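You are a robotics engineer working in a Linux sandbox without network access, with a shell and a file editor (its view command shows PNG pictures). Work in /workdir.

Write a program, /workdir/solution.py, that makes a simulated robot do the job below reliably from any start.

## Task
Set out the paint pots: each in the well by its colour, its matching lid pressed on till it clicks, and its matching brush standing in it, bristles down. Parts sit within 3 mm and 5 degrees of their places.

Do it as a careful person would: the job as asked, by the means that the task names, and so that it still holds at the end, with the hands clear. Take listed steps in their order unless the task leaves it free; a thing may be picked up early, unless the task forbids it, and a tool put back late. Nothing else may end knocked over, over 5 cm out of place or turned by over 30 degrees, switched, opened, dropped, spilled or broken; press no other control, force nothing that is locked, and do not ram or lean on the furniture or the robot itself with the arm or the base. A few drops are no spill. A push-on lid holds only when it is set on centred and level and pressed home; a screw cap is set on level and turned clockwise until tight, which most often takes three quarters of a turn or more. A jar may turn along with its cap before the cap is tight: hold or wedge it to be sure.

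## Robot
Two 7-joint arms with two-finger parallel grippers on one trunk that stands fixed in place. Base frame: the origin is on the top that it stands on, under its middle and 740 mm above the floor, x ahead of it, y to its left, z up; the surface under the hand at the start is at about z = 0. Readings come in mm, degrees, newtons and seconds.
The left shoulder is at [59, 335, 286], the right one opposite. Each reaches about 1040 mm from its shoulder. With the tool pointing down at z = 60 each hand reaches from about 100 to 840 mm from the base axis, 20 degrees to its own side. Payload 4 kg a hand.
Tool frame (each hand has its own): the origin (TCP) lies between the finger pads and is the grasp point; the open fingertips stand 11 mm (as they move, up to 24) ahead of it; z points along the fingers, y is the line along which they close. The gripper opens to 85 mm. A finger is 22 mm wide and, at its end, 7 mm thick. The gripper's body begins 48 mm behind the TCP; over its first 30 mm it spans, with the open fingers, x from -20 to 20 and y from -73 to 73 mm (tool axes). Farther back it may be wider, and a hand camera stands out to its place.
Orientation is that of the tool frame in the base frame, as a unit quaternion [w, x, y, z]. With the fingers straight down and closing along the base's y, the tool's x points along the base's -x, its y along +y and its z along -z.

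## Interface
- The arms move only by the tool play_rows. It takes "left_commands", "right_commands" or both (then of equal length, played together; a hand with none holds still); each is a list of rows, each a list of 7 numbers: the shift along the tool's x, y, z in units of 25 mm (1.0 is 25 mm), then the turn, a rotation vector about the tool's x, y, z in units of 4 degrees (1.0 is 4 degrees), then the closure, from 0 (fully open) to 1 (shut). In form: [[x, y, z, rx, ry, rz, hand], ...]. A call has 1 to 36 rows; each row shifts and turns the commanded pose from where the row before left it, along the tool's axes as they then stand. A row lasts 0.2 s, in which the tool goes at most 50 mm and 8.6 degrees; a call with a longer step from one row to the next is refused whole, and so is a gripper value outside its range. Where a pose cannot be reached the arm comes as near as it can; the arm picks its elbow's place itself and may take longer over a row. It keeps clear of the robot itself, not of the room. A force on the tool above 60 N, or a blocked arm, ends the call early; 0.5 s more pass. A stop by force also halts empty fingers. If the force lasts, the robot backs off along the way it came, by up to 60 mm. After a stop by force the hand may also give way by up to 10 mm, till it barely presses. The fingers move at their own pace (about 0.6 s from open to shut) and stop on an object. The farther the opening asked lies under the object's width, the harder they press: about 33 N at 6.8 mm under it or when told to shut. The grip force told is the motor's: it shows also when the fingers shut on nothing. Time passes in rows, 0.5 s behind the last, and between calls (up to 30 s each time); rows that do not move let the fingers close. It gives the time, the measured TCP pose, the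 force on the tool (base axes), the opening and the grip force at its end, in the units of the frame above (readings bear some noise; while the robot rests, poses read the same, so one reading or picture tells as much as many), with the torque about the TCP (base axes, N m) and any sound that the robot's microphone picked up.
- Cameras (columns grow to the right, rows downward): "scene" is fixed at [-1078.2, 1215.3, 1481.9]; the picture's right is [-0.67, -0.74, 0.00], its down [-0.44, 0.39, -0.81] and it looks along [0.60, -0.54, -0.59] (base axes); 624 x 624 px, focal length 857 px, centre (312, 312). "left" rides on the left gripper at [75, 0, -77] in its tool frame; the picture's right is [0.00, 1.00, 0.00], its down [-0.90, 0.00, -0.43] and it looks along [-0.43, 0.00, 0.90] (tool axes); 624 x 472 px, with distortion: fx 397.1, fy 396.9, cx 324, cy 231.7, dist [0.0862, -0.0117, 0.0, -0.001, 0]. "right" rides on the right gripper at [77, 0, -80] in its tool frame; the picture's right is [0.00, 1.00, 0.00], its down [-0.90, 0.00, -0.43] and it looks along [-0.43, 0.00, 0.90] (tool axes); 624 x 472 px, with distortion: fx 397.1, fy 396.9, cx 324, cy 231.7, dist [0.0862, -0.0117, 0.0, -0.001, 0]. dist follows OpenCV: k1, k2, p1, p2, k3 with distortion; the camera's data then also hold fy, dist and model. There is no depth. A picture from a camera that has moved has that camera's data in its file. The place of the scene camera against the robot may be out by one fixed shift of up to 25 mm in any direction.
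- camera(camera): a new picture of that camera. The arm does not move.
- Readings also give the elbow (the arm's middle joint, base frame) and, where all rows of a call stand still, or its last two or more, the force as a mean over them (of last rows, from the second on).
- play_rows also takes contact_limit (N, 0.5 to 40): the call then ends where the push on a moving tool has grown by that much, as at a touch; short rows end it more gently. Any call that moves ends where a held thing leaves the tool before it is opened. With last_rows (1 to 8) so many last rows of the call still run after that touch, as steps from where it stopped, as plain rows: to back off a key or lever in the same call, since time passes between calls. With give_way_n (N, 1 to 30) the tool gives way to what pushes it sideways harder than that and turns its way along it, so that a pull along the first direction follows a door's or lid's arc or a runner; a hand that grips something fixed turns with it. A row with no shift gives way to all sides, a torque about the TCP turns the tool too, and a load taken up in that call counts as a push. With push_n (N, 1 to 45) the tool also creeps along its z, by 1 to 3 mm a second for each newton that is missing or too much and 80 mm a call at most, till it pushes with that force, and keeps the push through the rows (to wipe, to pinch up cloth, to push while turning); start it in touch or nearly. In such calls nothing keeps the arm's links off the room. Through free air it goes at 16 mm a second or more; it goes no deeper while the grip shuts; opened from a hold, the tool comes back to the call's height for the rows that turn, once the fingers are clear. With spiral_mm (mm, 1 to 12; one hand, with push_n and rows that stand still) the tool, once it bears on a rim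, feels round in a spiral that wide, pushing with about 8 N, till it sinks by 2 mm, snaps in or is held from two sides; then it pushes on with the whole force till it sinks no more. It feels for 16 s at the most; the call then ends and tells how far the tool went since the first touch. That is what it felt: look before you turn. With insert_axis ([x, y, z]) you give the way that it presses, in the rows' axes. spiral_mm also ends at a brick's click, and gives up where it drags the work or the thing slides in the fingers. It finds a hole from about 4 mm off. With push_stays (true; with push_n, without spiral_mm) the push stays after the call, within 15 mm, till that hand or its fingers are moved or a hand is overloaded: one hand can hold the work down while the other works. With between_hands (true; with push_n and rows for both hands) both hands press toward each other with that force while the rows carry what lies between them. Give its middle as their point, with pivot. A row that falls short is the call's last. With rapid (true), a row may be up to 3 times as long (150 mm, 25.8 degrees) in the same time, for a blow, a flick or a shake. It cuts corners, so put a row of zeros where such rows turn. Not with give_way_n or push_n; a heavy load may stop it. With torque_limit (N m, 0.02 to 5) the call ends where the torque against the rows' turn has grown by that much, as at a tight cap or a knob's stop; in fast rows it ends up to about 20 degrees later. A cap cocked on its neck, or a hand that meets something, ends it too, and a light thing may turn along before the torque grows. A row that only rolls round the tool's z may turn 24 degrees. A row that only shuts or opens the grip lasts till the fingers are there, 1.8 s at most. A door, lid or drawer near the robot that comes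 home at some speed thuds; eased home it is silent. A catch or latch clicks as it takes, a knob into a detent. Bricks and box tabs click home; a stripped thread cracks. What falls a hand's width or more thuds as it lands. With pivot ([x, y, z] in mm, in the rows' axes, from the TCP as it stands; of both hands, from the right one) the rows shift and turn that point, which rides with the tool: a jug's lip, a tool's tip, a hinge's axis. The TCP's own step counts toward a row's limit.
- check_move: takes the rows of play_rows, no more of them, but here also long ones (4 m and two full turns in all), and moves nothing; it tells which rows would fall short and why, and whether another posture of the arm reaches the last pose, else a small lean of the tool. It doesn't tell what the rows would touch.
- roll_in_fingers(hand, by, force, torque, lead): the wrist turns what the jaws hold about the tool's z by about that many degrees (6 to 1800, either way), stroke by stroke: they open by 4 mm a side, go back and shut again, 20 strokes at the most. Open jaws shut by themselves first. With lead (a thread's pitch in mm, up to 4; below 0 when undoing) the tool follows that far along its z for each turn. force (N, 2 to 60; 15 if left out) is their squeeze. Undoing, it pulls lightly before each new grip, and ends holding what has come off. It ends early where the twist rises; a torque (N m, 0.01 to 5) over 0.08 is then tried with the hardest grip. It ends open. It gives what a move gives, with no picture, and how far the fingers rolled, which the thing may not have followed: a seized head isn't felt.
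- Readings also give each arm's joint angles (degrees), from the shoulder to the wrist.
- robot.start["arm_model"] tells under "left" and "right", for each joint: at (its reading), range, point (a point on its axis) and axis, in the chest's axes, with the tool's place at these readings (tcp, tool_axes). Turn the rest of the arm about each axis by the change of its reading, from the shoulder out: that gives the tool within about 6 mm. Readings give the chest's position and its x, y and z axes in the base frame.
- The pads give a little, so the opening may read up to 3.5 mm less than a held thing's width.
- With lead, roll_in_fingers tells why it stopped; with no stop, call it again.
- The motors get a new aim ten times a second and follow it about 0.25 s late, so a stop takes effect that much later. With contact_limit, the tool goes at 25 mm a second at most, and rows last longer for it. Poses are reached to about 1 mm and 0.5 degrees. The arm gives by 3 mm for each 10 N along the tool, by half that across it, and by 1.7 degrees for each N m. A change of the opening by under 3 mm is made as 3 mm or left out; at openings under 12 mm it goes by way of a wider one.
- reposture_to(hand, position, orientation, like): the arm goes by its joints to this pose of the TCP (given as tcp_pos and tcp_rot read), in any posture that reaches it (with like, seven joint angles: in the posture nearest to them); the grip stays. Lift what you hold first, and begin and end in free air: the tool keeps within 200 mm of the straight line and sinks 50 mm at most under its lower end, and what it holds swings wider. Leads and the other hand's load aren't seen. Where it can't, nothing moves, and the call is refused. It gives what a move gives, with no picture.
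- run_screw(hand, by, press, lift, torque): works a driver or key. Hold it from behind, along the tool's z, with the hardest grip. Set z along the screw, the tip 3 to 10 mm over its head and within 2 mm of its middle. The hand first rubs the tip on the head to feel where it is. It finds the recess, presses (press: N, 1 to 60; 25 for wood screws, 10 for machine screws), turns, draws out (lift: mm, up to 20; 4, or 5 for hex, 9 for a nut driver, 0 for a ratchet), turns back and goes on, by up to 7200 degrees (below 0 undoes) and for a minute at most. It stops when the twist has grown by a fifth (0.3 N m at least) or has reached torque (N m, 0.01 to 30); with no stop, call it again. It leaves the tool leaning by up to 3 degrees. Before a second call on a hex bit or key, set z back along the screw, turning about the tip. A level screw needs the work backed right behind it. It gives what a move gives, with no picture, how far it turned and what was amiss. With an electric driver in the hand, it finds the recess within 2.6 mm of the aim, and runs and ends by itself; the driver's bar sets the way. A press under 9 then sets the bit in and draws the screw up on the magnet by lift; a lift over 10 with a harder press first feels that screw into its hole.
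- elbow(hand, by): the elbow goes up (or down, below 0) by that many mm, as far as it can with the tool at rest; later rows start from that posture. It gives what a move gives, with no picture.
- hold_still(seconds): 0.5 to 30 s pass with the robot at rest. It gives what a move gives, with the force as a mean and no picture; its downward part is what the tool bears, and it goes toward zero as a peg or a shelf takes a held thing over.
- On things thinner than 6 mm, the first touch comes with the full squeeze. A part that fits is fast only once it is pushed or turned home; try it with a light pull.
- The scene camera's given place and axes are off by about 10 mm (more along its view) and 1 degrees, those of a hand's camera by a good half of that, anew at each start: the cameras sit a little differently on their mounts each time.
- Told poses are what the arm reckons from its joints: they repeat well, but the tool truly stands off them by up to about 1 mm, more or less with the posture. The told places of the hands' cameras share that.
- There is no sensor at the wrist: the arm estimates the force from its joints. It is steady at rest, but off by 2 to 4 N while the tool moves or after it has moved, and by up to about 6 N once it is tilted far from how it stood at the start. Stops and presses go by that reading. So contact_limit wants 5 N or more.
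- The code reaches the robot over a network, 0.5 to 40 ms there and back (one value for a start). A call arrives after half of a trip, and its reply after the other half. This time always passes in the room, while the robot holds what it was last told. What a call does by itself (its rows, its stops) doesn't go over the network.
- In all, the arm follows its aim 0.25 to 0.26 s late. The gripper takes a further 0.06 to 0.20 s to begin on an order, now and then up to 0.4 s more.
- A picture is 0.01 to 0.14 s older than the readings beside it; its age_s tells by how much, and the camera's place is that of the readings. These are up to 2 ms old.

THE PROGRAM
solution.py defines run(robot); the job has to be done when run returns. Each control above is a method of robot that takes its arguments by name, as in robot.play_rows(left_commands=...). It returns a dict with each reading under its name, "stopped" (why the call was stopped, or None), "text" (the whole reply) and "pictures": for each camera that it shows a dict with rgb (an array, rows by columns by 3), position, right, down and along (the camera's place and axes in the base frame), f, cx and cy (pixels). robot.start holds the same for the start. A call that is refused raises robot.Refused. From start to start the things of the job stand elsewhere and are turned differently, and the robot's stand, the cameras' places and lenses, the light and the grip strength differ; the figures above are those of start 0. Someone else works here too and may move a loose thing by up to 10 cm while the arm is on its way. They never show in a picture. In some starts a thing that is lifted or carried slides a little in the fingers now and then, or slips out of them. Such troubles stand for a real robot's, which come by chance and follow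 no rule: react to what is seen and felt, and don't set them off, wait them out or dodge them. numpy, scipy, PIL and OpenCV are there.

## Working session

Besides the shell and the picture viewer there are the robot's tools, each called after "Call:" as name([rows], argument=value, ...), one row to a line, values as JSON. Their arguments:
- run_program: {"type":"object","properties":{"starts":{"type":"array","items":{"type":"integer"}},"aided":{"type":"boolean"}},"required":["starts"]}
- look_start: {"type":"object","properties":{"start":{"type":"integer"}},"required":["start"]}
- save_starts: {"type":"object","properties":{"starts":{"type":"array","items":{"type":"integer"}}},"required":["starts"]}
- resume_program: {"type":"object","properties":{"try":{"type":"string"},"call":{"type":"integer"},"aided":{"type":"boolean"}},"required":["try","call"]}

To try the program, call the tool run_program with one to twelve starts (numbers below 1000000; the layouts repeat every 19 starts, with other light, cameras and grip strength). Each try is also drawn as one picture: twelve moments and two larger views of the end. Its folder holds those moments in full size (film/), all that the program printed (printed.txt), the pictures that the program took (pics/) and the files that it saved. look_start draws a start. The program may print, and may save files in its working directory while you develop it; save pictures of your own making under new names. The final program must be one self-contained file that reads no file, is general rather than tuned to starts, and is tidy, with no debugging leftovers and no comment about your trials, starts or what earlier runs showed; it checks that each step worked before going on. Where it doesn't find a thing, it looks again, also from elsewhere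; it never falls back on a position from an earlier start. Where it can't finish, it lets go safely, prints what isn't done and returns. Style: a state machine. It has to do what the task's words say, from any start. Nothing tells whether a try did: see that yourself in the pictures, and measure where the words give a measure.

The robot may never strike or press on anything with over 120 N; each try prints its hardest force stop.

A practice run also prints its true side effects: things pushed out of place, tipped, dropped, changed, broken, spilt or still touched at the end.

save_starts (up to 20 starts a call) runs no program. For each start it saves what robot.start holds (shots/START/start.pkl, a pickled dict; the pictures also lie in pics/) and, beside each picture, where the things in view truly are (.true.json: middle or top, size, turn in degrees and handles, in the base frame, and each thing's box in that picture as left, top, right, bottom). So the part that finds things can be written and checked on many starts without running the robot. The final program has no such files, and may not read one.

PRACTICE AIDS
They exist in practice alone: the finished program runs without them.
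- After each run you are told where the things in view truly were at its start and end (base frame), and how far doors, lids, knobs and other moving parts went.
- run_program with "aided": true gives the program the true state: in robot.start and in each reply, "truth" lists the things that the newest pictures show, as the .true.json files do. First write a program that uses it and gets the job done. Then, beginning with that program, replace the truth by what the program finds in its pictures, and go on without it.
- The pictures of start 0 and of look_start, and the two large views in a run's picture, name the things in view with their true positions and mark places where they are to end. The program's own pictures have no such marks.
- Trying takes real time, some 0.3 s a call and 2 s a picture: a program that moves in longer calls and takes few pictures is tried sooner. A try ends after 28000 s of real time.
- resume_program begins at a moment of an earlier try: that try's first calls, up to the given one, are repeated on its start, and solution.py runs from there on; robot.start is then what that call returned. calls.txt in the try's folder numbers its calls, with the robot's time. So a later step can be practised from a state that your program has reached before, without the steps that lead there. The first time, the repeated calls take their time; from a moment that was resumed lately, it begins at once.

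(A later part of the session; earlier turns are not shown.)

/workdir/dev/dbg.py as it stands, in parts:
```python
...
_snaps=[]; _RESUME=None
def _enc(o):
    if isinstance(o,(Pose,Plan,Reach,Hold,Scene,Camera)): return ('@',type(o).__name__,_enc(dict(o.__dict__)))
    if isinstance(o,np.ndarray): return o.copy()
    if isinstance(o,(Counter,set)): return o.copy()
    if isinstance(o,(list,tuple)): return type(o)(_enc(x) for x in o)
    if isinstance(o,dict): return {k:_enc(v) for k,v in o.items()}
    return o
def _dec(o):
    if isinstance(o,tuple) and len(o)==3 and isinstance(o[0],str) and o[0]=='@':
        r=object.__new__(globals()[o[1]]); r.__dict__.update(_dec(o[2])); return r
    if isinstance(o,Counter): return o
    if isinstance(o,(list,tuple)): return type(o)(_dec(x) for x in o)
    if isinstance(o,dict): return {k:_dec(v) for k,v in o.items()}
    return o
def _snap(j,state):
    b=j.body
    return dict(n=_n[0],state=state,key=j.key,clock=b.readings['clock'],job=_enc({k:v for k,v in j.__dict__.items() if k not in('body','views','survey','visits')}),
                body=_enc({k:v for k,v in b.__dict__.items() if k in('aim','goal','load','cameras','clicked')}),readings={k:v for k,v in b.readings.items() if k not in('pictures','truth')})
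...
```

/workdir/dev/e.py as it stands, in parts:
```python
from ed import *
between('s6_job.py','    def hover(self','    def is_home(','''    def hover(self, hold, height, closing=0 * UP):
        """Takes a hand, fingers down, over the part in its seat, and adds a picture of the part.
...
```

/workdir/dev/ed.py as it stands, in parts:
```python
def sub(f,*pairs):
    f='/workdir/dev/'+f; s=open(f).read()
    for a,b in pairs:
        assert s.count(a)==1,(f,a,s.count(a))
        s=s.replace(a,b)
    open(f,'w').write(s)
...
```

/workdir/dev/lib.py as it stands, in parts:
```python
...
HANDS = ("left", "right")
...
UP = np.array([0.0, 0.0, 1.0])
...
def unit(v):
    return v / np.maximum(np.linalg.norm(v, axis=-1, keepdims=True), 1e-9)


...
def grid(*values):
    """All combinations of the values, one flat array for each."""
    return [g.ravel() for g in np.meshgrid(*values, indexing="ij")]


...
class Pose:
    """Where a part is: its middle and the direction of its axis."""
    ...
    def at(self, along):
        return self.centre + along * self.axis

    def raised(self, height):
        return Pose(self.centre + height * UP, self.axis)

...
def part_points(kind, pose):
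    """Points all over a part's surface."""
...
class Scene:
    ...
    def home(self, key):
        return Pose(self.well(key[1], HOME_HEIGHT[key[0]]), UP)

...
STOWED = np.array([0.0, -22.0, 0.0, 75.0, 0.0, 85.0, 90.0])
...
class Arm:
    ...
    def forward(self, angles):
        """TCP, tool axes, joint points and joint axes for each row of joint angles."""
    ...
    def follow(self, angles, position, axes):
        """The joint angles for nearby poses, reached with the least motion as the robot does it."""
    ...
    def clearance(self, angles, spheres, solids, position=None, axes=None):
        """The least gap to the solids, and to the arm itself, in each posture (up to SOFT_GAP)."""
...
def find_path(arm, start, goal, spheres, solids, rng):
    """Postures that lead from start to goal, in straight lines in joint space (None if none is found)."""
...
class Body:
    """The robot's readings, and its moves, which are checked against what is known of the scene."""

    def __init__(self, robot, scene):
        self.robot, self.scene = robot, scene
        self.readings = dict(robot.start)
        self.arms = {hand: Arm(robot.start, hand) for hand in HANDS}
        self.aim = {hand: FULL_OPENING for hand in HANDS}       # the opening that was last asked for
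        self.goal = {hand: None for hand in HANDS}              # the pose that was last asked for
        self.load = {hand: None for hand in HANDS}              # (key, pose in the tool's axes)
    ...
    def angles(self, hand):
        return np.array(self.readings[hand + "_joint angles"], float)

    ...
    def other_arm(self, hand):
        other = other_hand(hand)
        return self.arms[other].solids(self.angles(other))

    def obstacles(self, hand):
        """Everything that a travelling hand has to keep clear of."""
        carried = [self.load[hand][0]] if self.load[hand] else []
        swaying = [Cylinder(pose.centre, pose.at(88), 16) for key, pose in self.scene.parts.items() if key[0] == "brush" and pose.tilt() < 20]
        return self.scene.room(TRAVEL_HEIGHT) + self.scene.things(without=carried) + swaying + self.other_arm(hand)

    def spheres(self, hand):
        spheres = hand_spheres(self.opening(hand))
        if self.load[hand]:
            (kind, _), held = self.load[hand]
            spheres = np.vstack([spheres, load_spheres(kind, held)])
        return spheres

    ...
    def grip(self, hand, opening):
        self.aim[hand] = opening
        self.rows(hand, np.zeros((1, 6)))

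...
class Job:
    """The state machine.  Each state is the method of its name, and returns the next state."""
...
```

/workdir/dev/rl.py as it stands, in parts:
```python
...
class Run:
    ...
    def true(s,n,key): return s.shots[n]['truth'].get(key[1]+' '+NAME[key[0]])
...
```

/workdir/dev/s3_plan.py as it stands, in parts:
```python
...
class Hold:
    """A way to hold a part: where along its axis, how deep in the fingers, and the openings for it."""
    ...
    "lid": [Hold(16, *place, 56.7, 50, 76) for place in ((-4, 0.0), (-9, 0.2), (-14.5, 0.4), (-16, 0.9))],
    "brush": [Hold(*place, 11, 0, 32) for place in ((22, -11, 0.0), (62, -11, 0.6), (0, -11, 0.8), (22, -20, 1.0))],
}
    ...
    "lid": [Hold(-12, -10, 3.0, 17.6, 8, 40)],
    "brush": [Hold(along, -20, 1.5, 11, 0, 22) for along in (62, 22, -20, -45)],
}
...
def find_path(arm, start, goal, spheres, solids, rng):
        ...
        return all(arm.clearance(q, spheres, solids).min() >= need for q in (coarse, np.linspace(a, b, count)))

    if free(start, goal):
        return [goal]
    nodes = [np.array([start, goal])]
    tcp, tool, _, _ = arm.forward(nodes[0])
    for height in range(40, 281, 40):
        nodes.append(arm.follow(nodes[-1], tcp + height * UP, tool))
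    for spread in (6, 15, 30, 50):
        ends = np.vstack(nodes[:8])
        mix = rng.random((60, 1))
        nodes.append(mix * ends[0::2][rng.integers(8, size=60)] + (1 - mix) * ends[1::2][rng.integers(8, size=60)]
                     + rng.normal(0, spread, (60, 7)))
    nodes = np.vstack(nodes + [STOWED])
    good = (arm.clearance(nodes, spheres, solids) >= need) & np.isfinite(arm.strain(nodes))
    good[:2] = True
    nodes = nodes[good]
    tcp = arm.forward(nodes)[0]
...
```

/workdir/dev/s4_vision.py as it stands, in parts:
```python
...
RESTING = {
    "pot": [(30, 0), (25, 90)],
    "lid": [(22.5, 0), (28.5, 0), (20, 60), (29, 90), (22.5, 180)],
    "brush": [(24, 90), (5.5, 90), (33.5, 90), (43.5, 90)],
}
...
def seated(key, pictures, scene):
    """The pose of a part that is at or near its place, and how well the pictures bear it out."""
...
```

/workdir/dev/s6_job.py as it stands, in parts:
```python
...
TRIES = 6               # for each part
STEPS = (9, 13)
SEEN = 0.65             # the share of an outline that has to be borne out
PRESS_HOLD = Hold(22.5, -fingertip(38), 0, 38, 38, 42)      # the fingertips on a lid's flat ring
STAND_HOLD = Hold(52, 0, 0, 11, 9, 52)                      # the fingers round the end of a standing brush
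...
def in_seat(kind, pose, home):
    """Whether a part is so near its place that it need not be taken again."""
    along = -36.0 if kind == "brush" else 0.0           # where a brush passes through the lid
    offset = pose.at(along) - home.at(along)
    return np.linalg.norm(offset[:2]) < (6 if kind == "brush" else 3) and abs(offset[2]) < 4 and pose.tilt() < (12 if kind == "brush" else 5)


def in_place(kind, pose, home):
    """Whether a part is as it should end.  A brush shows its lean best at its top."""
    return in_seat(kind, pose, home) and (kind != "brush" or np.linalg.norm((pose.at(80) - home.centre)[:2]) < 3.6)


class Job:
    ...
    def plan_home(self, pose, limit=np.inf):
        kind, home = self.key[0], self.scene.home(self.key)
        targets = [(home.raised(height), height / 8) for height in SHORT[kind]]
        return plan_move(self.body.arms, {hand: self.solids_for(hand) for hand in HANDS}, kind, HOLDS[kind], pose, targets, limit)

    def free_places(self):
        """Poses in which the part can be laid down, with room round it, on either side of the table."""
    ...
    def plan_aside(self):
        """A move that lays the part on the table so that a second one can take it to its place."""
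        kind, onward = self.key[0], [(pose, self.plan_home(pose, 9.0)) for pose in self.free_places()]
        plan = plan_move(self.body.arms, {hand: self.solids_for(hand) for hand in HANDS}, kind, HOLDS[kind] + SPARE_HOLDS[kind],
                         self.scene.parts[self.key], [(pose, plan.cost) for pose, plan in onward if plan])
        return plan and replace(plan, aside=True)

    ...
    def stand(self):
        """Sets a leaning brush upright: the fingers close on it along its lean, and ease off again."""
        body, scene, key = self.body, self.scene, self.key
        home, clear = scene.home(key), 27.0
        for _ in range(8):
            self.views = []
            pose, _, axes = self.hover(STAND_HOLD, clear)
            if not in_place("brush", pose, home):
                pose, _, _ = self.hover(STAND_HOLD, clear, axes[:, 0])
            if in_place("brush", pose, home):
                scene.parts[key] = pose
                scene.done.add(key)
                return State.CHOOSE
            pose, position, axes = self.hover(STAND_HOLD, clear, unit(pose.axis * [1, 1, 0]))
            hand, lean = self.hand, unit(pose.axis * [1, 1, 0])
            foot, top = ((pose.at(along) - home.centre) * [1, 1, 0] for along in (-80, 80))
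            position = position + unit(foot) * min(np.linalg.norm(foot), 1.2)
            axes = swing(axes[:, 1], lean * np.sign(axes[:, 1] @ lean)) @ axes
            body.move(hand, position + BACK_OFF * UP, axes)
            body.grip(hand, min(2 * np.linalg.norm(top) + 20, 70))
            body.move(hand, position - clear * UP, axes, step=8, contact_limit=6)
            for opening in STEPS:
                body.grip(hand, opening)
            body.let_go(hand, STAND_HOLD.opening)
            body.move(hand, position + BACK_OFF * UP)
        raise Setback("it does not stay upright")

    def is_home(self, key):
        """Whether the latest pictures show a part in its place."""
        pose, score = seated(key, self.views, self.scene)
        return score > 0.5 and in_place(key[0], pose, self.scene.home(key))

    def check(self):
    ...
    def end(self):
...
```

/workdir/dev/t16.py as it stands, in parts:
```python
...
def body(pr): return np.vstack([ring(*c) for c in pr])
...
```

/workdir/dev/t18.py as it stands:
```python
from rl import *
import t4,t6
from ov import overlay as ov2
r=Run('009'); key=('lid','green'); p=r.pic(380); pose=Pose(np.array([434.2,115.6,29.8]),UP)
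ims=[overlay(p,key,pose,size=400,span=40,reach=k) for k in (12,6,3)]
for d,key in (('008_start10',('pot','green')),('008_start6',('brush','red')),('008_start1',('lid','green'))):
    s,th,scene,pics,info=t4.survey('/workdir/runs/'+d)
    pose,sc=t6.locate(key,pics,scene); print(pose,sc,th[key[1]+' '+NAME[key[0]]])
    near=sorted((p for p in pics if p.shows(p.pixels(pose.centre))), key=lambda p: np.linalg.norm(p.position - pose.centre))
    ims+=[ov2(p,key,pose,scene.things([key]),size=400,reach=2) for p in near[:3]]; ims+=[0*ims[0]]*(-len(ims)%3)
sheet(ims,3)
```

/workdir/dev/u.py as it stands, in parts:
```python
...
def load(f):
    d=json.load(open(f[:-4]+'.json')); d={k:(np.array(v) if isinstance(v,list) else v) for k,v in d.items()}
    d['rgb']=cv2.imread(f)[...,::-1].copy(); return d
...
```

```bash
cd /workdir; sed -n 291,545p dev/s4_vision.py
```

```text
    shift, support = fit([picture], tray_marks(scene), view, np.zeros(3), [1.5, 1.5, 1.5], (8, 4, 2), solids)
    shift *= support[0, 1] > 30
    picture.position = picture.position + shift
    return shift


class Map:
    """Views of the table from above, pieced together from pictures."""
    CELL = 4.0

    def __init__(self, pictures):
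        self.pictures = pictures
        self.x, self.y = np.arange(-200, 1000, self.CELL), np.arange(-1000, 900, self.CELL)
        self.cells = np.stack(np.meshgrid(self.x, self.y, [0.0], indexing="ij"), axis=-1)[:, :, 0]

    def view(self, label, height):
        """From 1 where all pictures show the label at that height to -1 where none does; paint does not count."""
        total, count = 0.0, 0.5
        for picture in self.pictures:
            votes = np.where(picture.labels == label, 1.0, -1.0) * (picture.clear & (picture.labels > BLUE))
            votes = sample(votes.astype(np.float32), picture.pixels(self.cells + height * UP))
            total, count = total + votes, count + np.abs(votes)
        return total / count

    def extent(self, inside):
        """The least and greatest x and y to which the table top is seen to reach from a point inside it."""
        top = cv2.erode((self.view(TABLE, 0.0) > 0.3).astype(np.uint8), np.ones((3, 3), np.uint8))
        bounds = []
        for k, values in enumerate((self.x, self.y)):
            bare = values[top.sum(axis=1 - k) * self.CELL < 60]
            bounds.append((bare[bare < inside[k]].max(initial=values[0]), bare[bare > inside[k]].min(initial=values[-1])))
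        return np.array(bounds)

    def search(self, view, patches, yaws):
        """The place at which patches (solid, weight) agree best with a view, and how well (up to 1)."""
        half = 60
        offsets = self.cells[:2 * half + 1, :2 * half + 1] - self.cells[half, half] + UP
        best = (-np.inf, None)
        for yaw in yaws:
            kernel = sum(weight * (Box((0, 0, yaw), (*low, 0), (*high, 2)).distance(offsets) < 0) for low, high, weight in patches)
            score = cv2.filter2D(view, -1, (kernel / np.abs(kernel).sum()).astype(np.float32), borderType=cv2.BORDER_CONSTANT)
            i, j = np.unravel_index(score.argmax(), score.shape)
            if score[i, j] > best[0]:
                best = score[i, j], np.array([self.x[i], self.y[j], yaw])
        return best


def leaflet_sheet():
    return np.array([(LEAFLET_LEAN * h, y, LEAFLET_HIGH * h) for h in (0, 1) for y in (-LEAFLET_HALF, LEAFLET_HALF)])


def find_furniture(pictures, scene):
    """Notes the table's edges and the places of the leaflet, the lid block and the brush rest."""
    def refined(score, place, pieces, solids):
        if score < 0.3:
            return None
        near = [p for p in pictures if p.shows(p.pixels(on_table(place, np.vstack([q.points for q in pieces])))).any()]
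        return fit(near, pieces, standing, place, [8, 8, 3], (10, 6, 3), solids)[0]

    plan = Map(pictures)
    scene.table = plan.extent(scene.tray)
    within = scene.on_top(plan.cells)
    foot = [((0, -LEAFLET_HALF), (40, LEAFLET_HALF), 2), ((-20, -LEAFLET_HALF - 25), (40, LEAFLET_HALF + 25), -1)]
    found = plan.search(plan.view(WHITE, 0.0) * within, foot, np.arange(-45, 46, 3))
    scene.leaflet = refined(*found, [Piece(leaflet_sheet(), WHITE)], [])
    scene.block = scene.rest = None
    x, y, z = np.array(REST_SIZE) / [2, 2, 1]
    rest = [cuboid([-x, x], [-y, y], [0, REST_PLATE])]
    rest += [cuboid([s - 5, s + 5], [-y, y], [0, z]) for s in (-REST_RAIL, REST_RAIL)]
    x, y, z = np.array(BLOCK_SIZE) / [2, 2, 1]
    for name, bodies in (("block", [cuboid([-x, x], [-y, y], [0, z])]), ("rest", rest)):
        solids, corner = scene.furniture(), np.vstack(bodies).max(axis=0)
        view = plan.view(WOOD, corner[2] * 0.6)
        view[distance_to(solids, plan.cells + UP, 10.0) < 4] = -0.3
        patches = [(-corner[:2], corner[:2], 2), (-corner[:2] - 14, corner[:2] + 14, -1)]
        found = plan.search(np.where(within, view, -1), patches, np.arange(-90, 90, 3))
        setattr(scene, name, refined(*found, [Piece(body, WOOD) for body in bodies], solids))


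# ---------------------------------------------------------------- the parts in the pictures

# The painted pieces of each part as (along, radius), and the ways it can lie as (height, tilt).
PROFILE = {
    "pot": [[(-30, 23.4), (-27.9, 24.75), (27.9, 24.75), (30, 23.4)]],
    "lid": [[(9.3, 28.2), (21.5, 28.2), (22.5, 27.2)], [(-22.5, 8.8), (9.3, 8.8)]],
    "brush": [[(-35, 5.5), (50, 5.5), (78, 4), (80, 2.5)]],
}
RESTING = {
    "pot": [(30, 0), (25, 90)],
    "lid": [(22.5, 0), (28.5, 0), (20, 60), (29, 90), (22.5, 180)],
    "brush": [(24, 90), (5.5, 90), (33.5, 90), (43.5, 90)],
}


def part_pieces(key):
    def turned(profile):
        return np.vstack([ring(along, radius) for along, radius in profile])

    pieces = [Piece(turned(profile), COLOURS.index(key[1])) for profile in PROFILE[key[0]]] + openings(key[0])
    if key[0] == "brush":
        pieces += [Piece(turned([(-59, 5.3), (-35, 5.3)])), Piece(turned([(-80, 2), (-76, 4), (-68, 5.2), (-59, 4.6)]), WOOD)]
    return pieces


def part_bodies(kind, pose):
    """The whole part as convex bodies, for masking it in pictures."""
    return [pose.centre + piece.points @ swing(UP, pose.axis).T for piece in part_pieces((kind, COLOURS[0]))]


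def measure(key, pose, pictures, solids, spread, reach=8, hinge=None, squeeze=0.0):
    """Fits a part to the pictures.  Returns its pose and how well they bear it out (0 to 1).

    spread is for its shift, its tilt about the hinge (a level one if none is given), and its swing;
    reach is the search range in pixels, and squeeze the share by which it is narrowed along the hinge.
    """
    hinge = across(pose.axis)[0] if hinge is None else hinge
    turns, upright = np.array([hinge, np.cross(pose.axis, hinge)]), swing(UP, pose.axis)
    upright -= squeeze * np.outer(hinge, hinge @ upright)

    def view(x, picture):
        return in_camera(picture.position, picture.axes, pose.centre + x[:3], turn(x[3:] @ turns, 1.0) @ upright)

    results = []
    for ranges in ((reach, reach / 2 + 2, 5, 3, 2), (5, 4, 3, 2)):
        x, support = fit(pictures, part_pieces(key), view, np.zeros(5), spread, ranges, solids)
        shown, agreeing = support.sum(axis=0)
        results.append((Pose(pose.centre + x[:3], turn(x[3:] @ turns, 1.0) @ pose.axis), agreeing / (shown + 5)))
        if not 0.25 < results[0][1] < 0.85:
            break
    return max(results, key=lambda result: result[1])


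def settled(kind, pose):
    """A measured pose, made exact where it is near to standing on the table or in the block."""
    for height, tilt in RESTING[kind]:
        if tilt == 0 and pose.tilt() < 3 and abs(pose.centre[2] - height) < 2.7:
            return Pose(np.r_[pose.centre[:2], height], UP)
    return pose


def printed(scene):
    """The colour spots on the tray's top and side, and the leaflet with its drawings, as convex bodies."""
    bodies = [on_table(scene.tray, dot.points) for dot in dots(scene)]
    bodies += [on_table(scene.tray, dot.points[:, ::-1] * [0, 1, 1] + [TRAY_NEAR, 0, 58]) for dot in dots(scene)]
    return bodies + ([] if scene.leaflet is None else [on_table(scene.leaflet, leaflet_sheet())])


def shows_change(picture, scene):
    """Whether a picture shows paint or wood on the table where none is known to be."""
    known = printed(scene) + [body for key, pose in scene.parts.items() for body in part_bodies(key[0], pose)]
    known += [solid.corners() for solid in scene.furniture()]
    scale = picture.position[2] / picture.focal[0]
    strange = (picture.labels <= WOOD) & picture.clear & ~picture.region(known, int(5 / scale) + 1)
    points = picture.at_height(np.argwhere(cv2.erode(strange.astype(np.uint8), np.ones((3, 3), np.uint8)))[:, ::-1], 0.0)
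    return scene.on_top(points, 15).sum() * scale ** 2 > 150


def patches(picture, key, scene):
    """The patches of a part's colour that nothing else accounts for, each as its pixels."""
    known = printed(scene) + [body for other, pose in scene.parts.items() if other[1] == key[1] and other != key
                              for body in part_bodies(other[0], pose)]
    mask = (picture.labels == COLOURS.index(key[1])) & picture.clear & ~picture.region(known, 2)
    return blobs(cv2.morphologyEx(mask.astype(np.uint8), cv2.MORPH_CLOSE, np.ones((3, 3))), 100)


def traces(key, pictures, scene):
    """Points on the table where a part's colour shows, the likeliest first."""
    found = [(len(blob), picture.at_height(blob.mean(axis=0), 25.0)) for picture in pictures for blob in patches(picture, key, scene)]
    points = []
    for _, point in sorted(found, key=lambda trace: -trace[0]):
        if scene.on_top(point) and all(np.linalg.norm(point - other) > 70 for other in points):
            points.append(point)
    return points


def ways_to_lie(kind, anyhow):
    """Heights of a part's middle and its axes: as it rests by itself, or anyhow, as after a fall."""
    ways = [(height, tilt, yaw) for height, tilt in RESTING[kind] for yaw in (range(0, 360, 6) if tilt % 180 else [0])]
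    if anyhow:
        for tilt in range(0, 181, 10):
            depth = -part_points(kind, Pose(0 * UP, turn([0, 1, 0], tilt) @ UP))[:, 2].min()
            ways += product(depth + np.arange(0, 85, 14), [tilt], range(0, 360, 12) if tilt % 180 else [0])
    height, tilt, yaw = np.transpose(ways)
    return height, turn(UP, yaw) @ turn([0, 1, 0], tilt)


def guesses(picture, key, scene, anyhow):
    """Poses of a part, each with its misfit in mm, whose outlines are like a patch of its colour."""
    heights, frames = ways_to_lie(key[0], anyhow)
    points = np.vstack([ring(*circle)[::3] for profile in PROFILE[key[0]] for circle in profile]) @ frames.transpose(0, 2, 1)
    compass, found = ring(0, 1)[::2, :2], []
    for blob in patches(picture, key, scene):
        middle = np.tile(blob.mean(axis=0), (len(frames), 1))
        for _ in range(2):
            centres = picture.at_height(middle, heights)
            excess = (blob @ compass.T).max(axis=0) - (picture.pixels(centres[:, None] + points) @ compass.T).max(axis=1)
            shift = excess @ compass * 2 / len(compass)
            middle += shift
        misfit = np.sqrt(np.mean((excess - shift @ compass.T) ** 2, axis=1))
        misfit *= np.linalg.norm(centres - picture.position, axis=1) / picture.focal[0]
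        found += [(misfit[k], Pose(centres[k], frames[k, :, 2])) for k in np.flatnonzero((misfit < 6) & scene.on_top(centres))]
    return found


def rests(kind, pose, solids, sunk):
    """Whether a part could lie so: on something, and no deeper inside anything than sunk."""
    a, b, _ = SHAPE[kind][0]
    points = part_points(kind, pose)
    borne = min(points[:, 2].min(), distance_to(solids, points).min()) < 5
    return borne and distance_to(solids, pose.at(np.linspace(a, b, 81)[:, None])).min() > -sunk


def nearest(pictures, point):
    """The pictures that show a point, from the nearest on."""
    return sorted((p for p in pictures if p.shows(p.pixels(point))), key=lambda p: np.linalg.norm(p.position - point))[:4]


def locate(key, pictures, scene, anyhow=False):
    """The pose of a loose part that the pictures bear out best, and how well (None if it is not seen)."""
    solids, tried, best = scene.things(without=[key]), [], (None, 0.0)
    poses = [(-1.0, scene.parts[key])] if key in scene.parts else []
    poses += [guess for picture in pictures for guess in guesses(picture, key, scene, anyhow)]
    for misfit, pose in sorted(poses, key=lambda guess: guess[0]):
        if len(tried) == (40 if anyhow else 6) or best[1] > 0.92:
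            break
        if any(np.linalg.norm(pose.centre - old.centre) < 12 and angle(pose.axis, old.axis) < (15 if anyhow else 35) for old in tried):
            continue
        if misfit >= 0 and not rests(key[0], pose, solids, 25 if anyhow else 3.5):
            continue
        tried.append(pose)
        near = nearest(pictures, pose.centre)
        if near:
            spread = [10] * 5 if anyhow else [10, 10, 2, 3, 3 if pose.tilt() % 180 < 1 else 10]
            fitted, score = measure(key, pose, near, solids, spread, 14 if anyhow else 8)
            score -= 0.02 * max(abs(fitted.centre[2] - pose.centre[2]) - 2.5 * spread[2], 0)
            if score > best[1]:
                best = fitted, score
    return best


def seated(key, pictures, scene):
    """The pose of a part that is at or near its place, and how well the pictures bear it out."""
    home, best = scene.home(key), (None, 0.0)
    near, foot, brush = nearest(pictures, home.centre), SHAPE[key[0]][-1][0], key[0] == "brush"
    solids = scene.things([key] + [("pot", key[1])] * (key[0] == "lid"))
    for tilt, yaw in [(0, 0), *product((3, 6) if brush else (), range(0, 360, 45))]:
        if near and best[1] < 0.8:
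            axis = turn(UP, yaw) @ turn([0, 1, 0], tilt) @ UP
            found = measure(key, Pose(home.at(foot) - foot * axis, axis), near, solids, [3, 3, 0.7 if brush else 3, 3, 3], 14)
            best = max(best, found, key=lambda result: result[1])
    return best
```

```bash
cd /workdir; cat dev/s2_arm.py; cat dev/ed.py; cat dev/sm.py
```

```text
# ---------------------------------------------------------------- the arms and their reach

FULL_OPENING = 85.0
CAMERA_PLACE = np.array([76.0, 0.0, -78.0])             # in the tool's axes
EASY_ANGLES = np.array([135.0, 100.0, 135.0, 135.0, 135.0, 96.0, 135.0])
STOWED = np.array([0.0, -22.0, 0.0, 75.0, 0.0, 85.0, 90.0])
SOFT_GAP = 12.0                                         # clearance beyond which more is no better


def fingertip(opening):
    """How far the fingertips stand ahead of the TCP."""
    return 24.2 - 13.2 * ((opening - 8.0) / 77.0) ** 2


def hand_spheres(opening):
    """The hand and wrist as spheres (x, y, z, radius) in the tool's axes, safety margins included."""
    tip, y = fingertip(opening), opening / 2
    spheres = []
    for side in (-1, 1):
        spheres += [(x, side * (y + t), tip - z, 1.2) for x in (-11, 0, 11) for t in (0, 7) for z in (0, 7, 15, 25, 36)]
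        spheres += [(x, side * (y + 13), tip - z, 1.5) for x in (-7, 7) for z in (7, 20, 34)]
        knuckle, link = np.array([y + 21, tip - 50]), np.array([57.0, -64 - 0.28 * opening])
        for x in (-8, 8):
            spheres.append((x, side * (y + 9), tip - 46, 10))
            spheres += [(x, side * a, b, 14) for a, b in np.linspace(knuckle, link, 4)]
        spheres += [(0, side * 20, -68, 23), (0, side * 22, -90, 24), (-42, side * 8, -96, 19), (-42, side * 8, -110, 19)]
        spheres += [(64, side * 11, -151, 22), (64, side * 33, -151, 22)]
    spheres += [(0, 0, -68, 23), (80, 0, -98, 25), (73, 0, -83, 15), (52, 0, -116, 14)]
    spheres += [(0, 0, z, 45) for z in (-128, -155)] + [(0, 0, z, 52) for z in (-190, -230, -270, -315)]
    return np.array(spheres, float)


class Arm:
    """One arm's kinematics, taken from the robot's own model of it."""

    def __init__(self, start, hand):
        model, chest = start["arm_model"][hand], np.array(start["chest axes"]).T
        origin = np.array(start["chest position"])
        self.side = 1.0 if hand == "left" else -1.0
        self.zero, self.limits = np.array(model["at"]), np.array(model["range"])
        self.points = np.array(model["point"]) @ chest.T + origin
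        self.joint_axes = unit(np.array(model["axis"]) @ chest.T)
        self.tcp, self.tool = chest @ model["tcp"] + origin, chest @ np.array(model["tool_axes"]).T
        tcp, self.upright_tool, points, axes = (a[0] for a in self.forward(np.zeros((1, 7))))
        self.signs = np.sign(axes.sum(axis=1))
        self.shoulder = np.array([*points[0, :2], points[1, 2]])
        self.upper, self.fore, self.last = np.diff([points[1, 2], points[3, 2], points[5, 2], tcp[2]])
        self.column = Cylinder(self.shoulder * [1, 1, 0], self.shoulder + 50 * UP, 52)

    def forward(self, angles):
        """TCP, tool axes, joint points and joint axes for each row of joint angles."""
        rotation, shift = np.tile(np.eye(3), (len(angles), 1, 1)), np.zeros((len(angles), 3))
        points, axes = [], []
        for k in range(7):
            points.append(rotation @ self.points[k] + shift)
            axes.append(rotation @ self.joint_axes[k])
            rotation = rotation @ turn(self.joint_axes[k], angles[:, k] - self.zero[k])
            shift = points[-1] - rotation @ self.points[k]
        return rotation @ self.tcp + shift, rotation @ self.tool, np.stack(points, 1), np.stack(axes, 1)

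    def inverse(self, position, axes, swivel, flip):
        """Joint angles (nan if out of reach) with the elbow swung by swivel and the wrist flipped or not."""
        def euler(m, other):
            a, b, c = np.degrees([np.arctan2(m[:, 1, 2], m[:, 0, 2]), np.arccos(np.clip(m[:, 2, 2], -1, 1)),
                                  np.arctan2(m[:, 2, 1], -m[:, 2, 0])])
            other = np.abs(c) > 90 if other is None else other
            return (a + 180 * other + 180) % 360 - 180, np.where(other, -b, b), (c + 180 * other + 180) % 360 - 180

        line = position - self.last * axes[:, :, 2] - self.shoulder
        span, direction = np.linalg.norm(line, axis=1), unit(line)
        cosine = (span ** 2 - self.upper ** 2 - self.fore ** 2) / (2 * self.upper * self.fore)
        bend = np.degrees(np.arccos(np.clip(cosine, -1, 1)))
        out = apply(turn(direction, swivel), unit(UP - direction * direction[:, 2:]))
        along = (self.upper ** 2 - self.fore ** 2 + span ** 2) / (2 * span)
        z = unit(along[:, None] * direction + np.sqrt(np.maximum(self.upper ** 2 - along ** 2, 1))[:, None] * out)
        y = unit(np.cross(z, direction))
        upper = np.stack([np.cross(y, z), y, z], axis=2)
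        wrist = (upper @ turn([0, 1, 0], bend)).transpose(0, 2, 1) @ axes @ self.upright_tool.T
        angles = np.stack([*euler(upper, None), bend, *euler(wrist, flip)], axis=1) * self.signs
        angles[np.abs(cosine) > 1] = np.nan
        return angles

    def follow(self, angles, position, axes):
        """The joint angles for nearby poses, reached with the least motion as the robot does it."""
        for _ in range(4):
            tcp, tool, points, joint_axes = self.forward(angles)
            error = np.hstack([(position - tcp) / 300, Rotation.from_matrix(axes @ tool.transpose(0, 2, 1)).as_rotvec()])
            rate = np.concatenate([np.cross(joint_axes, tcp[:, None] - points) / 300, joint_axes], axis=2)
            normal = rate.transpose(0, 2, 1) @ rate + 1e-4 * np.eye(6)
            angles = angles + np.degrees(apply(rate, np.linalg.solve(normal, error[..., None])[..., 0]))
        return angles

    def strain(self, angles):
        """The cost of a posture: it grows near joint limits and singular postures."""
        spare = np.minimum(angles - self.limits[:, 0], self.limits[:, 1] - angles)
        cost = np.sum((np.maximum(np.abs(angles) - EASY_ANGLES, 0) / (self.limits[:, 1] - EASY_ANGLES)) ** 2, axis=1) * 4
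        cost += (np.maximum(30 - np.abs(angles[:, 5]), 0) / 12) ** 2 + (np.maximum(35 - angles[:, 3], 0) / 12) ** 2
        cost += 0.5 * (angles[:, 5] < 0) + np.abs(angles[:, 2]) / 100
        return np.where(np.all(spare > [6, 6, 6, 2, 6, 4, 6], axis=1), cost, np.inf)

    def solids(self, angles):
        """The arm as an obstacle for the other one."""
        tcp, tool, points, _ = (a[0] for a in self.forward(angles[None]))
        links = [(self.shoulder, points[3], 65), (points[3], points[5], 60), (points[5], tcp + 25 * tool[:, 2], 95)]
        return [self.column] + [Cylinder(a - 45 * unit(b - a), b + 45 * unit(b - a), r) for a, b, r in links]

    def clearance(self, angles, spheres, solids, position=None, axes=None):
        """The least gap to the solids, and to the arm itself, in each posture (up to SOFT_GAP)."""
        tcp, tool, points, _ = self.forward(angles)
        if position is not None:
            tcp, tool = position, axes
        centres, radii = tcp[:, None] + spheres[:, :3] @ tool.transpose(0, 2, 1), spheres[:, 3]
        gap = (distance_to(solids + [self.column], centres, radii + SOFT_GAP) - radii).min(axis=1)
        shoulder, elbow, wrist = self.shoulder, points[:, 3, None], points[:, 5, None]
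        share = np.linspace(0.15, 1, 7)[:, None]
        links = np.concatenate([shoulder + share * (elbow - shoulder), elbow + share[:-1] * (wrist - elbow)], axis=1)
        thick = np.array([68.0] * 5 + [78.0] * 3 + [64.0] * 5)
        gap = np.minimum(gap, (distance_to(solids, links, thick + SOFT_GAP) - thick).min(axis=1))
        offset, direction = centres - shoulder, unit(elbow - shoulder)
        along = np.clip(np.sum(offset * direction, axis=2), 0, self.upper)
        return np.minimum(gap, (np.linalg.norm(offset - along[..., None] * direction, axis=2) - radii - 55).min(axis=1))

    def postures(self, position, axes, spheres, solids):
        """The best posture for each pose, and its cost (infinite where there is none)."""
        count = len(position)
        best, cost = np.zeros((count, 7)), np.full(count, np.inf)
        for swivel in (0.0, -18.0, 18.0, -36.0, 36.0):
            for flip in (False, True):
                todo = np.flatnonzero(cost > abs(swivel) / 20 + 0.5 * flip)
                if not len(todo):
                    continue
                angles = self.inverse(position[todo], axes[todo], np.full(len(todo), swivel), flip)
                trial = self.strain(np.nan_to_num(angles, nan=999.0)) + abs(swivel) / 30
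                keep = trial < cost[todo]
                todo, angles, trial = todo[keep], angles[keep], trial[keep]
                if len(todo):
                    trial += crowding(self.clearance(angles, spheres, solids, position[todo], axes[todo]))
                    keep = trial < cost[todo]
                    best[todo[keep]], cost[todo[keep]] = angles[keep], trial[keep]
        return best, cost


def crowding(gap):
    return np.where(gap < 0, np.inf, 1.5 * (1 - gap / SOFT_GAP) ** 2)


def hand_clearance(position, axes, spheres, solids):
    centres, radii = position[:, None] + spheres[:, :3] @ axes.transpose(0, 2, 1), spheres[:, 3]
    return (distance_to(solids, centres, radii + SOFT_GAP) - radii).min(axis=1)

def sub(f,*pairs):
    f='/workdir/dev/'+f; s=open(f).read()
    for a,b in pairs:
        assert s.count(a)==1,(f,a,s.count(a))
        s=s.replace(a,b)
    open(f,'w').write(s)
def between(f,a,b,new):
    f='/workdir/dev/'+f; s=open(f).read(); i=s.index(a); j=s.index(b,i+1) if b else len(s)
    open(f,'w').write(s[:i]+new+s[j:])
# sm.py RUNPREFIX : compact summary of each run's log
import sys,glob,re
for d in sorted(sum((glob.glob('/workdir/runs/'+a+'*') for a in sys.argv[1:]),[])):
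    try: T=open(d+'/log.txt').read().split('\n')
    except OSError: continue
    n=int(d.split('start')[1]); o=[]; key=''
    for i,l in enumerate(T):
        m=re.match(r"([A-Z]+) \('(\w+)', '(\w)",l)
        if m: key=m[3]+m[2]
        if l.startswith(('MAP','SEARCH','LAY')): o.append(l.split()[0])
        if 'SETBACK' in l: o.append(f'[{i+1} {key}:{l[10:50]}]')
        if 'AFTER' in l: o.append(('~' if 'stand' in l else key[:2]+':')+l.split()[-1])
        if 'left the' in l and 'play' in l and 'w 4' not in l or 'spiral' in l: o.append(f'<{i+1} {key} '+('spiral' if 'spiral' in l else 'left')+'>')
        if 'thud' in l: o.append(f'<{i+1} thud>')
        m=re.search(r'inspect.*moved \[(.*?)\] ([\d.]+) score ([\d.]+)',l)
        if m and float(m[3])>.7 and (max(abs(float(x)) for x in m[1].split())>4.5 or float(m[2])>4): o.append(f'<{i+1} {key} slid {m[1].split()} {m[2]}>'.replace("'",''))
    print(d.split('/')[-1],f'L{n%19}',*o)
```

```bash
cd /workdir/dev; python3 - <<'E'
from ed import *
sub('s6_job.py',
("STEPS = (9, 13)\n",""),
('''def in_place(kind, pose, home):
    """Whether a part is as it should end.  A brush shows its lean best at its top."""
    return in_seat(kind, pose, home) and (kind != "brush" or np.linalg.norm((pose.at(80) - home.centre)[:2]) < 3.6)
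''','''def in_place(kind, pose, home, slack=0.0):
    """Whether a part is as it should end.  A brush shows its lean best at its top."""
    middle, top = (np.linalg.norm((pose.at(along) - home.centre)[:2]) for along in (0, 80))
    return in_seat(kind, pose, home) and (kind != "brush" or (middle < 2.4 + slack and top < 3.6 + 1.5 * slack))
'''),
('''            for opening in STEPS:
                body.grip(hand, opening)
''','''            body.grip(hand, STAND_HOLD.squeeze)
            body.grip(hand, STAND_HOLD.width + 1.5)
'''),
('''    def is_home(self, key):
        """Whether the latest pictures show a part in its place."""
        pose, score = seated(key, self.views, self.scene)
        return score > 0.5 and in_place(key[0], pose, self.scene.home(key))
''','''    def is_home(self, key):
        """Whether the latest pictures show a part in its place."""
        pose, score = seated(key, self.views, self.scene)
        return score > 0.5 and in_place(key[0], pose, self.scene.home(key), 0.8)
'''),
('''        kind, onward = self.key[0], [(pose, self.plan_home(pose, 9.0)) for pose in self.free_places()]
''','''        kind = self.key[0]
        onward = [(pose, self.plan_home(pose.raised(-part_points(kind, pose)[:, 2].min()), 9.0)) for pose in self.free_places()]
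'''))
sub('s3_plan.py',
("(0, -11, 0.8), (22, -20, 1.0))]","(0, -11, 0.8), (22, -21, 1.0), (45, -21, 1.2))]"),
("[Hold(along, -20, 1.5, 11, 0, 22) for along","[Hold(along, -21, 1.5, 11, 0, 22) for along"),
('''    for spread in (6, 15, 30, 50):
''','''    for shift in np.transpose(grid([-70.0, 0.0, 70.0], [-70.0, 0.0, 70.0], [0.0, 70.0])):
        nodes.append(arm.follow(nodes[0], tcp + shift, tool))
        nodes.append(arm.follow(nodes[-1], tcp + 2 * shift, tool))
    for spread in (6, 15, 30, 50):
'''))
sub('s4_vision.py',
('''    """A measured pose, made exact where it is near to standing on the table or in the block."""
    for height, tilt in RESTING[kind]:
        if tilt == 0 and pose.tilt() < 3 and abs(pose.centre[2] - height) < 2.7:
            return Pose(np.r_[pose.centre[:2], height], UP)
''','''    """A measured pose, made exact where it is near to resting upright or level."""
    for height, tilt in RESTING[kind]:
        if tilt in (0, 90) and abs(pose.tilt() - tilt) < 3 and abs(pose.centre[2] - height) < 2.7:
            return Pose(np.r_[pose.centre[:2], height], unit(pose.axis * [1, 1, 0]) if tilt else UP)
'''))
E
cd ..; dev/build.sh dev/dbg.py; python3 - <<'E'
import json,glob
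from collections import Counter
c=Counter()
for f in glob.glob('/workdir/shots/*/pics/*scene*.true.json'):
    for t in json.load(open(f)) if isinstance(json.load(open(f)),list) else json.load(open(f)).get('things',[]):
        if isinstance(t,dict) and ('brush' in t.get('name','') or 'lid' in t.get('name','')) and 'centre' in t: c[t['name'].split()[-1],t['centre'][2],t.get('tilt')]+=1
print(c)
E
grep -n "brush\|lid" dev/t18.py | head; ls shots | head -30; ls shots/0 shots/0/pics 2>/dev/null
```

```text
1981 solution.py
Counter({('brush', 24.0, 90): 155, ('lid', 29.0, 0): 86, ('block', 19.0, 0): 39, ('rest', 13.0, 0): 38, ('lid', 23.0, 0): 27, ('lid', 20.0, 60): 18, ('lid', 28.0, 4): 12, ('lid', 20.0, 61): 6, ('lid', 27.0, 4): 2, ('lid', 28.0, 3): 2, ('lid', 29.0, 90): 2})
4:r=Run('009'); key=('lid','green'); p=r.pic(380); pose=Pose(np.array([434.2,115.6,29.8]),UP)
6:for d,key in (('008_start10',('pot','green')),('008_start6',('brush','red')),('008_start1',('lid','green'))):
0
1
10
11
12
13
14
15
16
17
18
19
2
20
21
22
23
24
25
26
27
28
29
3
30
31
32
33
34
35
shots/0:
pics
start.pkl

shots/0/pics:
000_left.json
000_left.png
000_left.true.json
000_right.json
000_right.png
000_right.true.json
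000_scene.json
000_scene.png
000_scene.true.json
```

```bash
cd /workdir; python3 dev/sm.py 016; grep -n "no free path" -B12 -A6 runs/016_start209/log.txt | cut -c1-170 | head -60
```

```text
016_start209 L0 MAP <280 glid spiral> MAP rb:5,-1t5 ~5,0t4 ~0,-5t4 ~1,3t2 ~4,0t4 ~0,-5t4 ~0,0t0 yb:2,0t1 [558 ybrush:no free path for the left arm] MAP [561 ybrush:no free path for the left arm] MAP LAY gb:78,390t90 gb:0,1t0 bb:-1,-2t0
016_start210 L1 MAP MAP rb:1,-4t2 ~0,0t0 yb:0,0t1 gb:-4,-4t6 ~3,-2t2 ~-5,-4t7 ~2,1t0 bb:-4,3t4 ~0,0t0
016_start213 L4 MAP MAP rb:-1,5t5 ~0,0t1 yb:-4,3t4 ~1,0t0 gb:1,-1t0 bb:2,0t1 ~1,-1t0
016_start214 L5 MAP [57 rpot:the left arm was stopped: stopped (left ] MAP SEARCH <382 blid spiral> rb:-5,0t6 ~2,-4t4 ~1,-5t4 ~1,-5t4 ~0,1t0 yb:4,1t3 ~-2,4t4 ~-1,4t4 ~0,-1t0 gb:-6,1t7 ~0,-4t4 ~-2,-5t5 ~1,-5t5 ~1,-5t4 ~-5,0t4 ~-1,1t0 bb:-5,-1t5 ~-1,-1t1
016_start219 L10 MAP <101 ypot spiral> [103 ypot:it does not go in] <109 ypot slid [0.4, -0.4, -5.1] 1.0> <173 thud> [174 bpot:the right arm was stopped: stopped (righ] MAP LAY <220 bpot slid [1.2, 1., -2.2] 5.9> rb:0,0t1 yb:-5,-1t4 ~0,4t3 ~4,0t2 ~0,4t4 ~-3,-3t3 ~0,0t1 gb:0,0t0 bb:1,0t0
016_start222 L13 MAP <128 thud> [129 gpot:the right arm was stopped: stopped (righ] MAP MAP <276 rlid spiral> rb:1,-4t4 ~-4,0t3 ~1,-4t4 ~0,2t1 LAY yb:108,331t90 LAY yb:109,330t90 [588 ybrush:no grasp takes it to its place] MAP yb:-1,1t1 gb:3,1t3 ~0,-5t5 ~4,0t3 ~0,-4t3 ~-4,0t3 ~1,0t0 bb:0,-2t1
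546-INSERT ('brush', 'yellow') cpu 56
547-  #568 t904 play l {'contact_limit': 8} [244.6  -3.5 190.2] F [-4.8 -2.6  2.7] w 10.9 35.2 
548-   register 570 [0. 0. 0.]
549-   register 572 [ 0.8 -0.5  1.6]
550-   inspect ('brush', 'yellow') pics [570, 572] at [260.2   9.7 165.1] ax [ 0.1  0.2 57.3] moved [-0.1  0.1  0.2] 0.1 score 0.78 ERR [ 0.2  0.7 -1.9] tilt 1
551-  #573 t908 play l  [245.6  -4.3 186.7] F [-6.  -4.3  3.5] w 10.9 36.2 
552-  #574 t912 play l {'contact_limit': 6} [246.1  -3.3 121.4] F [-4.9 -3.3  5.8] w 10.9 35.6 
553-RELEASE ('brush', 'yellow') cpu 57
554-  #575 t912 play l  [245.5  -4.1 120.4] F [-4.1 -2.5  2.9] w 31.6 0.0 
555-  #576 t914 play l  [212.2 -31.8 130.7] F [-1.8 -5.1  2.1] w 31.6 0.0 
556-  #577 t915 play l  [212.4 -31.2 173.7] F [-5.4 -3.9 -0.3] w 31.6 0.1 
557-   AFTER release 2,0t1
558:  SETBACK no free path for the left arm
559-RECOVER ('brush', 'yellow') cpu 58
560-MAP ('brush', 'yellow') cpu 58
561:  SETBACK no free path for the left arm
562-RECOVER ('brush', 'yellow') cpu 58
563-MAP ('brush', 'yellow') cpu 58
564-  #579 t919 repo l  [209.7 -46.  188.3] F [-3.1 -3.3  0.5] w 31.6 0.1 
565-  #580 t921 repo l  [168.6  23.4 209.1] F [ 0.1 -5.3  1.2] w 31.6 0.0 
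566-  #581 t923 repo l  [ 95.9  49.9 242.1] F [ 0.5 -1.3 -0.7] w 31.6 0.0 
567-  #582 t924 repo l  [ 40.5  44.8 298.3] F [ 2.2  0.1 -3. ] w 31.6 0.2 
```

```bash
cd /workdir/dev; cat > t23.py <<'E'
from lib import *
import pickle,glob,time
exec(open('dbg.py').read().split("def _enc")[0].split("# ----")[0])
src=open('dbg.py').read(); exec(src[src.index('def _dec'):src.index('def _snap(')])
S=pickle.load(open('../runs/016_start209/snaps.pkl','rb')); s=[s for s in S if s['state']=='recover'][0]
class R: start={**pickle.load(open('../shots/0/start.pkl','rb')),**s['readings']}
S0=S[0]['readings']; R.start={**S0,**s['readings']}
j=Job(R); j.__dict__.update(_dec(s['job'])); j.body.__dict__.update(_dec(s['body'])); j.body.scene=j.scene; b=j.body
for h in HANDS:
    out=[]; t=time.time()
    for seed in range(8):
        p=find_path(b.arms[h],b.angles(h),STOWED,b.spheres(h),b.obstacles(h),np.random.default_rng(seed)); out.append(p and len(p))
    print(h,b.pose(h)[0],b.arms[h].clearance(b.angles(h)[None],b.spheres(h),b.other_arm(h)),out,(time.time()-t)/8)
E
python3 t23.py
```

```text
left [212.4 -31.2 173.7] [-0.91806662] [None, None, None, None, None, None, None, None] 0.8533079028129578
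right [345.3 -80.1 208.4] [12.] [None, None, None, None, None, None, None, None] 0.0020225942134857178
```

```bash
cd /workdir/dev; cat >> t23.py <<'E'
np.set_printoptions(precision=0,suppress=True)
for h in HANDS:
    a=b.arms[h]; t,R_,p,_=a.forward(b.angles(h)[None]); print(h,b.angles(h),p[0,[1,3,5]],t,R_[0,:,2]*100)
    for q in (b.angles(h),STOWED): print([ (i,round(a.clearance(q[None],b.spheres(h),[s])[0])) for i,s in enumerate(b.obstacles(h)) if a.clearance(q[None],b.spheres(h),[s])[0]<11],len(b.obstacles(h)))
E
python3 t23.py; sed -n 530,545p ../runs/016_start209/log.txt | cut -c1-150; sed -n 564,575p ../runs/016_start209/log.txt | cut -c1-150
```

```text
left [212.4 -31.2 173.7] [-0.91806662] [None, None, None, None, None, None, None, None] 0.6947481334209442
right [345.3 -80.1 208.4] [12.] [None, None, None, None, None, None, None, None] 0.0034608840942382812
left [ 98.  61.   0.  81.  42. 105.  25.] [[  65.  329.  286.]
 [  13.  -34.  491.]
 [ -18. -225.  243.]] [[213. -31. 174.]] [ 75.  63. -22.]
[(33, 7), (35, -1)] 36
[] 36
right [ -8.  36. -30. 101. -25.  70. -52.] [[  59. -335.  286.]
 [ 301. -371.  628.]
 [ 501. -237.  425.]] [[346. -80. 209.]] [-50.  51. -70.]
[] 36
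[(35, -14)] 36
  #549 t866 repo r  [ 360.  -328.5  635.4] F [-3.5 -1.2 -1.1] w 85.1 0.1 
  #550 t871 repo l  [492.3   8.3 438. ] F [-0.5 -0.3 -0.3] w 52.9 0.0 
  #551 t876 repo l  [ 219.9 -280.3  121.6] F [ 0.1 -0.7  1.3] w 52.9 0.0 
  #552 t877 play l  [ 219.5 -280.4  121.6] F [ 0.3 -0.9  0. ] w 31.6 0.2 
   pick ('brush', 'yellow') pics [548, 554] at [ 256.2 -299.1   24. ] ax [-56.2  10.9   1.9] moved [ 0.6 -0.3  0.1] 1.4 score 0.96 ERR [ 1.2 -1.1  0. 
  #555 t880 play l  [ 222.8 -280.8   87.1] F [ 1.4 -0.6 -0.2] w 31.6 0.0 
  #556 t882 play l {'contact_limit': 7} [ 231.4 -290.3   44.2] F [-0.4 -0.6  1. ] w 31.6 0.0 
  #557 t883 play l  [ 231.5 -290.4   44.1] F [-1.1 -0.7  0.7] w 10.9 36.2 
  #558 t885 play l  [ 231.9 -290.4  121.9] F [-0.1 -0.9 -1.8] w 10.9 36.1 
CARRY ('brush', 'yellow') cpu 56
  #559 t890 repo l  [167.5 -12.2 241.8] F [-1.3 -3.6  1.2] w 10.9 36.0 
  #560 t892 repo l  [245.9  -3.4 199.7] F [-5.4 -3.8  2.9] w 10.9 35.5 
  #561 t900 repo r  [345.3 -80.  208.3] F [ 0.5  1.2 -1.3] w 85.1 0.0 
   register 565 [0. 0. 0.]
   register 567 [ 0.8 -0.5  1.6]
   inspect ('brush', 'yellow') pics [565, 567] at [260.9   9.  173.6] ax [ 1.8  1.4 57.3] moved [-0.  -0.1  0.4] 2.3 score 0.79 ERR [-0.1 -0.  -1.4] t
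  #579 t919 repo l  [209.7 -46.  188.3] F [-3.1 -3.3  0.5] w 31.6 0.1 
  #580 t921 repo l  [168.6  23.4 209.1] F [ 0.1 -5.3  1.2] w 31.6 0.0 
  #581 t923 repo l  [ 95.9  49.9 242.1] F [ 0.5 -1.3 -0.7] w 31.6 0.0 
  #582 t924 repo l  [ 40.5  44.8 298.3] F [ 2.2  0.1 -3. ] w 31.6 0.2 
  #583 t926 repo l  [ 31.7  42.7 367.1] F [-1.1  1.3 -5.2] w 31.6 0.1 
  #584 t928 repo l  [131.8  31.1 441.8] F [-0.9 -1.  -4.4] w 31.6 0.0 
  #585 t929 repo l  [244.4  78.6 510.3] F [-3.  -1.1 -2.2] w 31.6 0.1 
  #586 t931 repo l  [333.1 185.5 574.6] F [-2.  -2.  -1.7] w 31.6 0.1 
  #587 t932 repo l  [361.2 329.  635.2] F [-1.9 -3.8 -0.1] w 31.6 0.0 
  #588 t940 repo r  [ 360.4 -328.   635.3] F [-3.2  0.3  1.4] w 85.1 0.0 
  #589 t942 repo l  [148.2 151.5 380.7] F [ 0.3  1.7 -2.3] w 31.6 0.0 
  #590 t944 play l  [148.7 151.9 381.5] F [-2.3  2.5 -3.8] w 84.8 0.0 
```

```bash
cd /workdir/dev; cat truth.py; grep -l plan_move *.py; grep -h "   plan" ../runs/016*/log.txt | awk '{print $8}' | sort -n | tr '\n' ' '; cat t17.py | head -30
```

```text
import json,pickle
TRAY_Y={}
def layout(s):
    th={}
    for ss in (s%19,s%19+19):
        for c in ['scene','left','right']:
            for t in json.load(open(f'/workdir/shots/{ss}/pics/000_{c}.true.json'))['things']: th[t['name']]=t
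    return th
lib.py
s3_plan.py
s6_job.py
t10.py
0.3 0.3 0.3 0.3 0.3 0.4 0.5 0.5 0.5 0.6 0.6 0.8 0.8 1.1 1.2 1.3 1.3 1.3 1.4 1.4 1.4 1.5 1.5 1.5 1.5 1.6 1.6 1.6 1.6 1.7 2.0 2.2 2.2 2.3 2.4 2.4 2.8 2.8 2.8 2.8 2.8 2.8 2.8 2.8 2.9 3.0 3.0 3.2 3.5 3.5 3.8 3.9 3.9 3.9 4.1 4.1 4.2 4.2 4.3 4.3 4.7 4.7 5.0 5.0 5.1 5.1 5.2 5.5 5.6 5.7 6.0 6.1 6.2 6.4 6.7 6.8 7.4 7.4 7.6 8.1 13.0 from rl import *
r=Run(sys.argv[1]); last=None
for who,key,pose,res,pics in r.d['mlog']:
    ns=[n for n,_ in pics]
    if (who,ns)==last: continue
    last=(who,ns); P=[r.pic(n) for n in ns]
    for p,(n,q) in zip(P,pics): p.position=q
    pose=Pose(**pose); t=r.true(ns[-1],key); sol=r.scene.furniture()[:2] if key[0]=='pot' else []
    if who=='inspect':
        sq=max(1-P[0].opening/56.7,0) if key[0]=='lid' else 0
        a,s=measure(key,pose,P,[],[3,3,3,5,1],16,P[0].tool[:,1],sq)
    else: a,s=measure(key,pose,P,sol,[4,4,3,3,3],12)
    print(who,key,ns,'err',a.centre-t['centre'],f'tilt {a.tilt():.1f}',t['tilt'],f'score {s:.2f} was {res[1]:.2f}')
```

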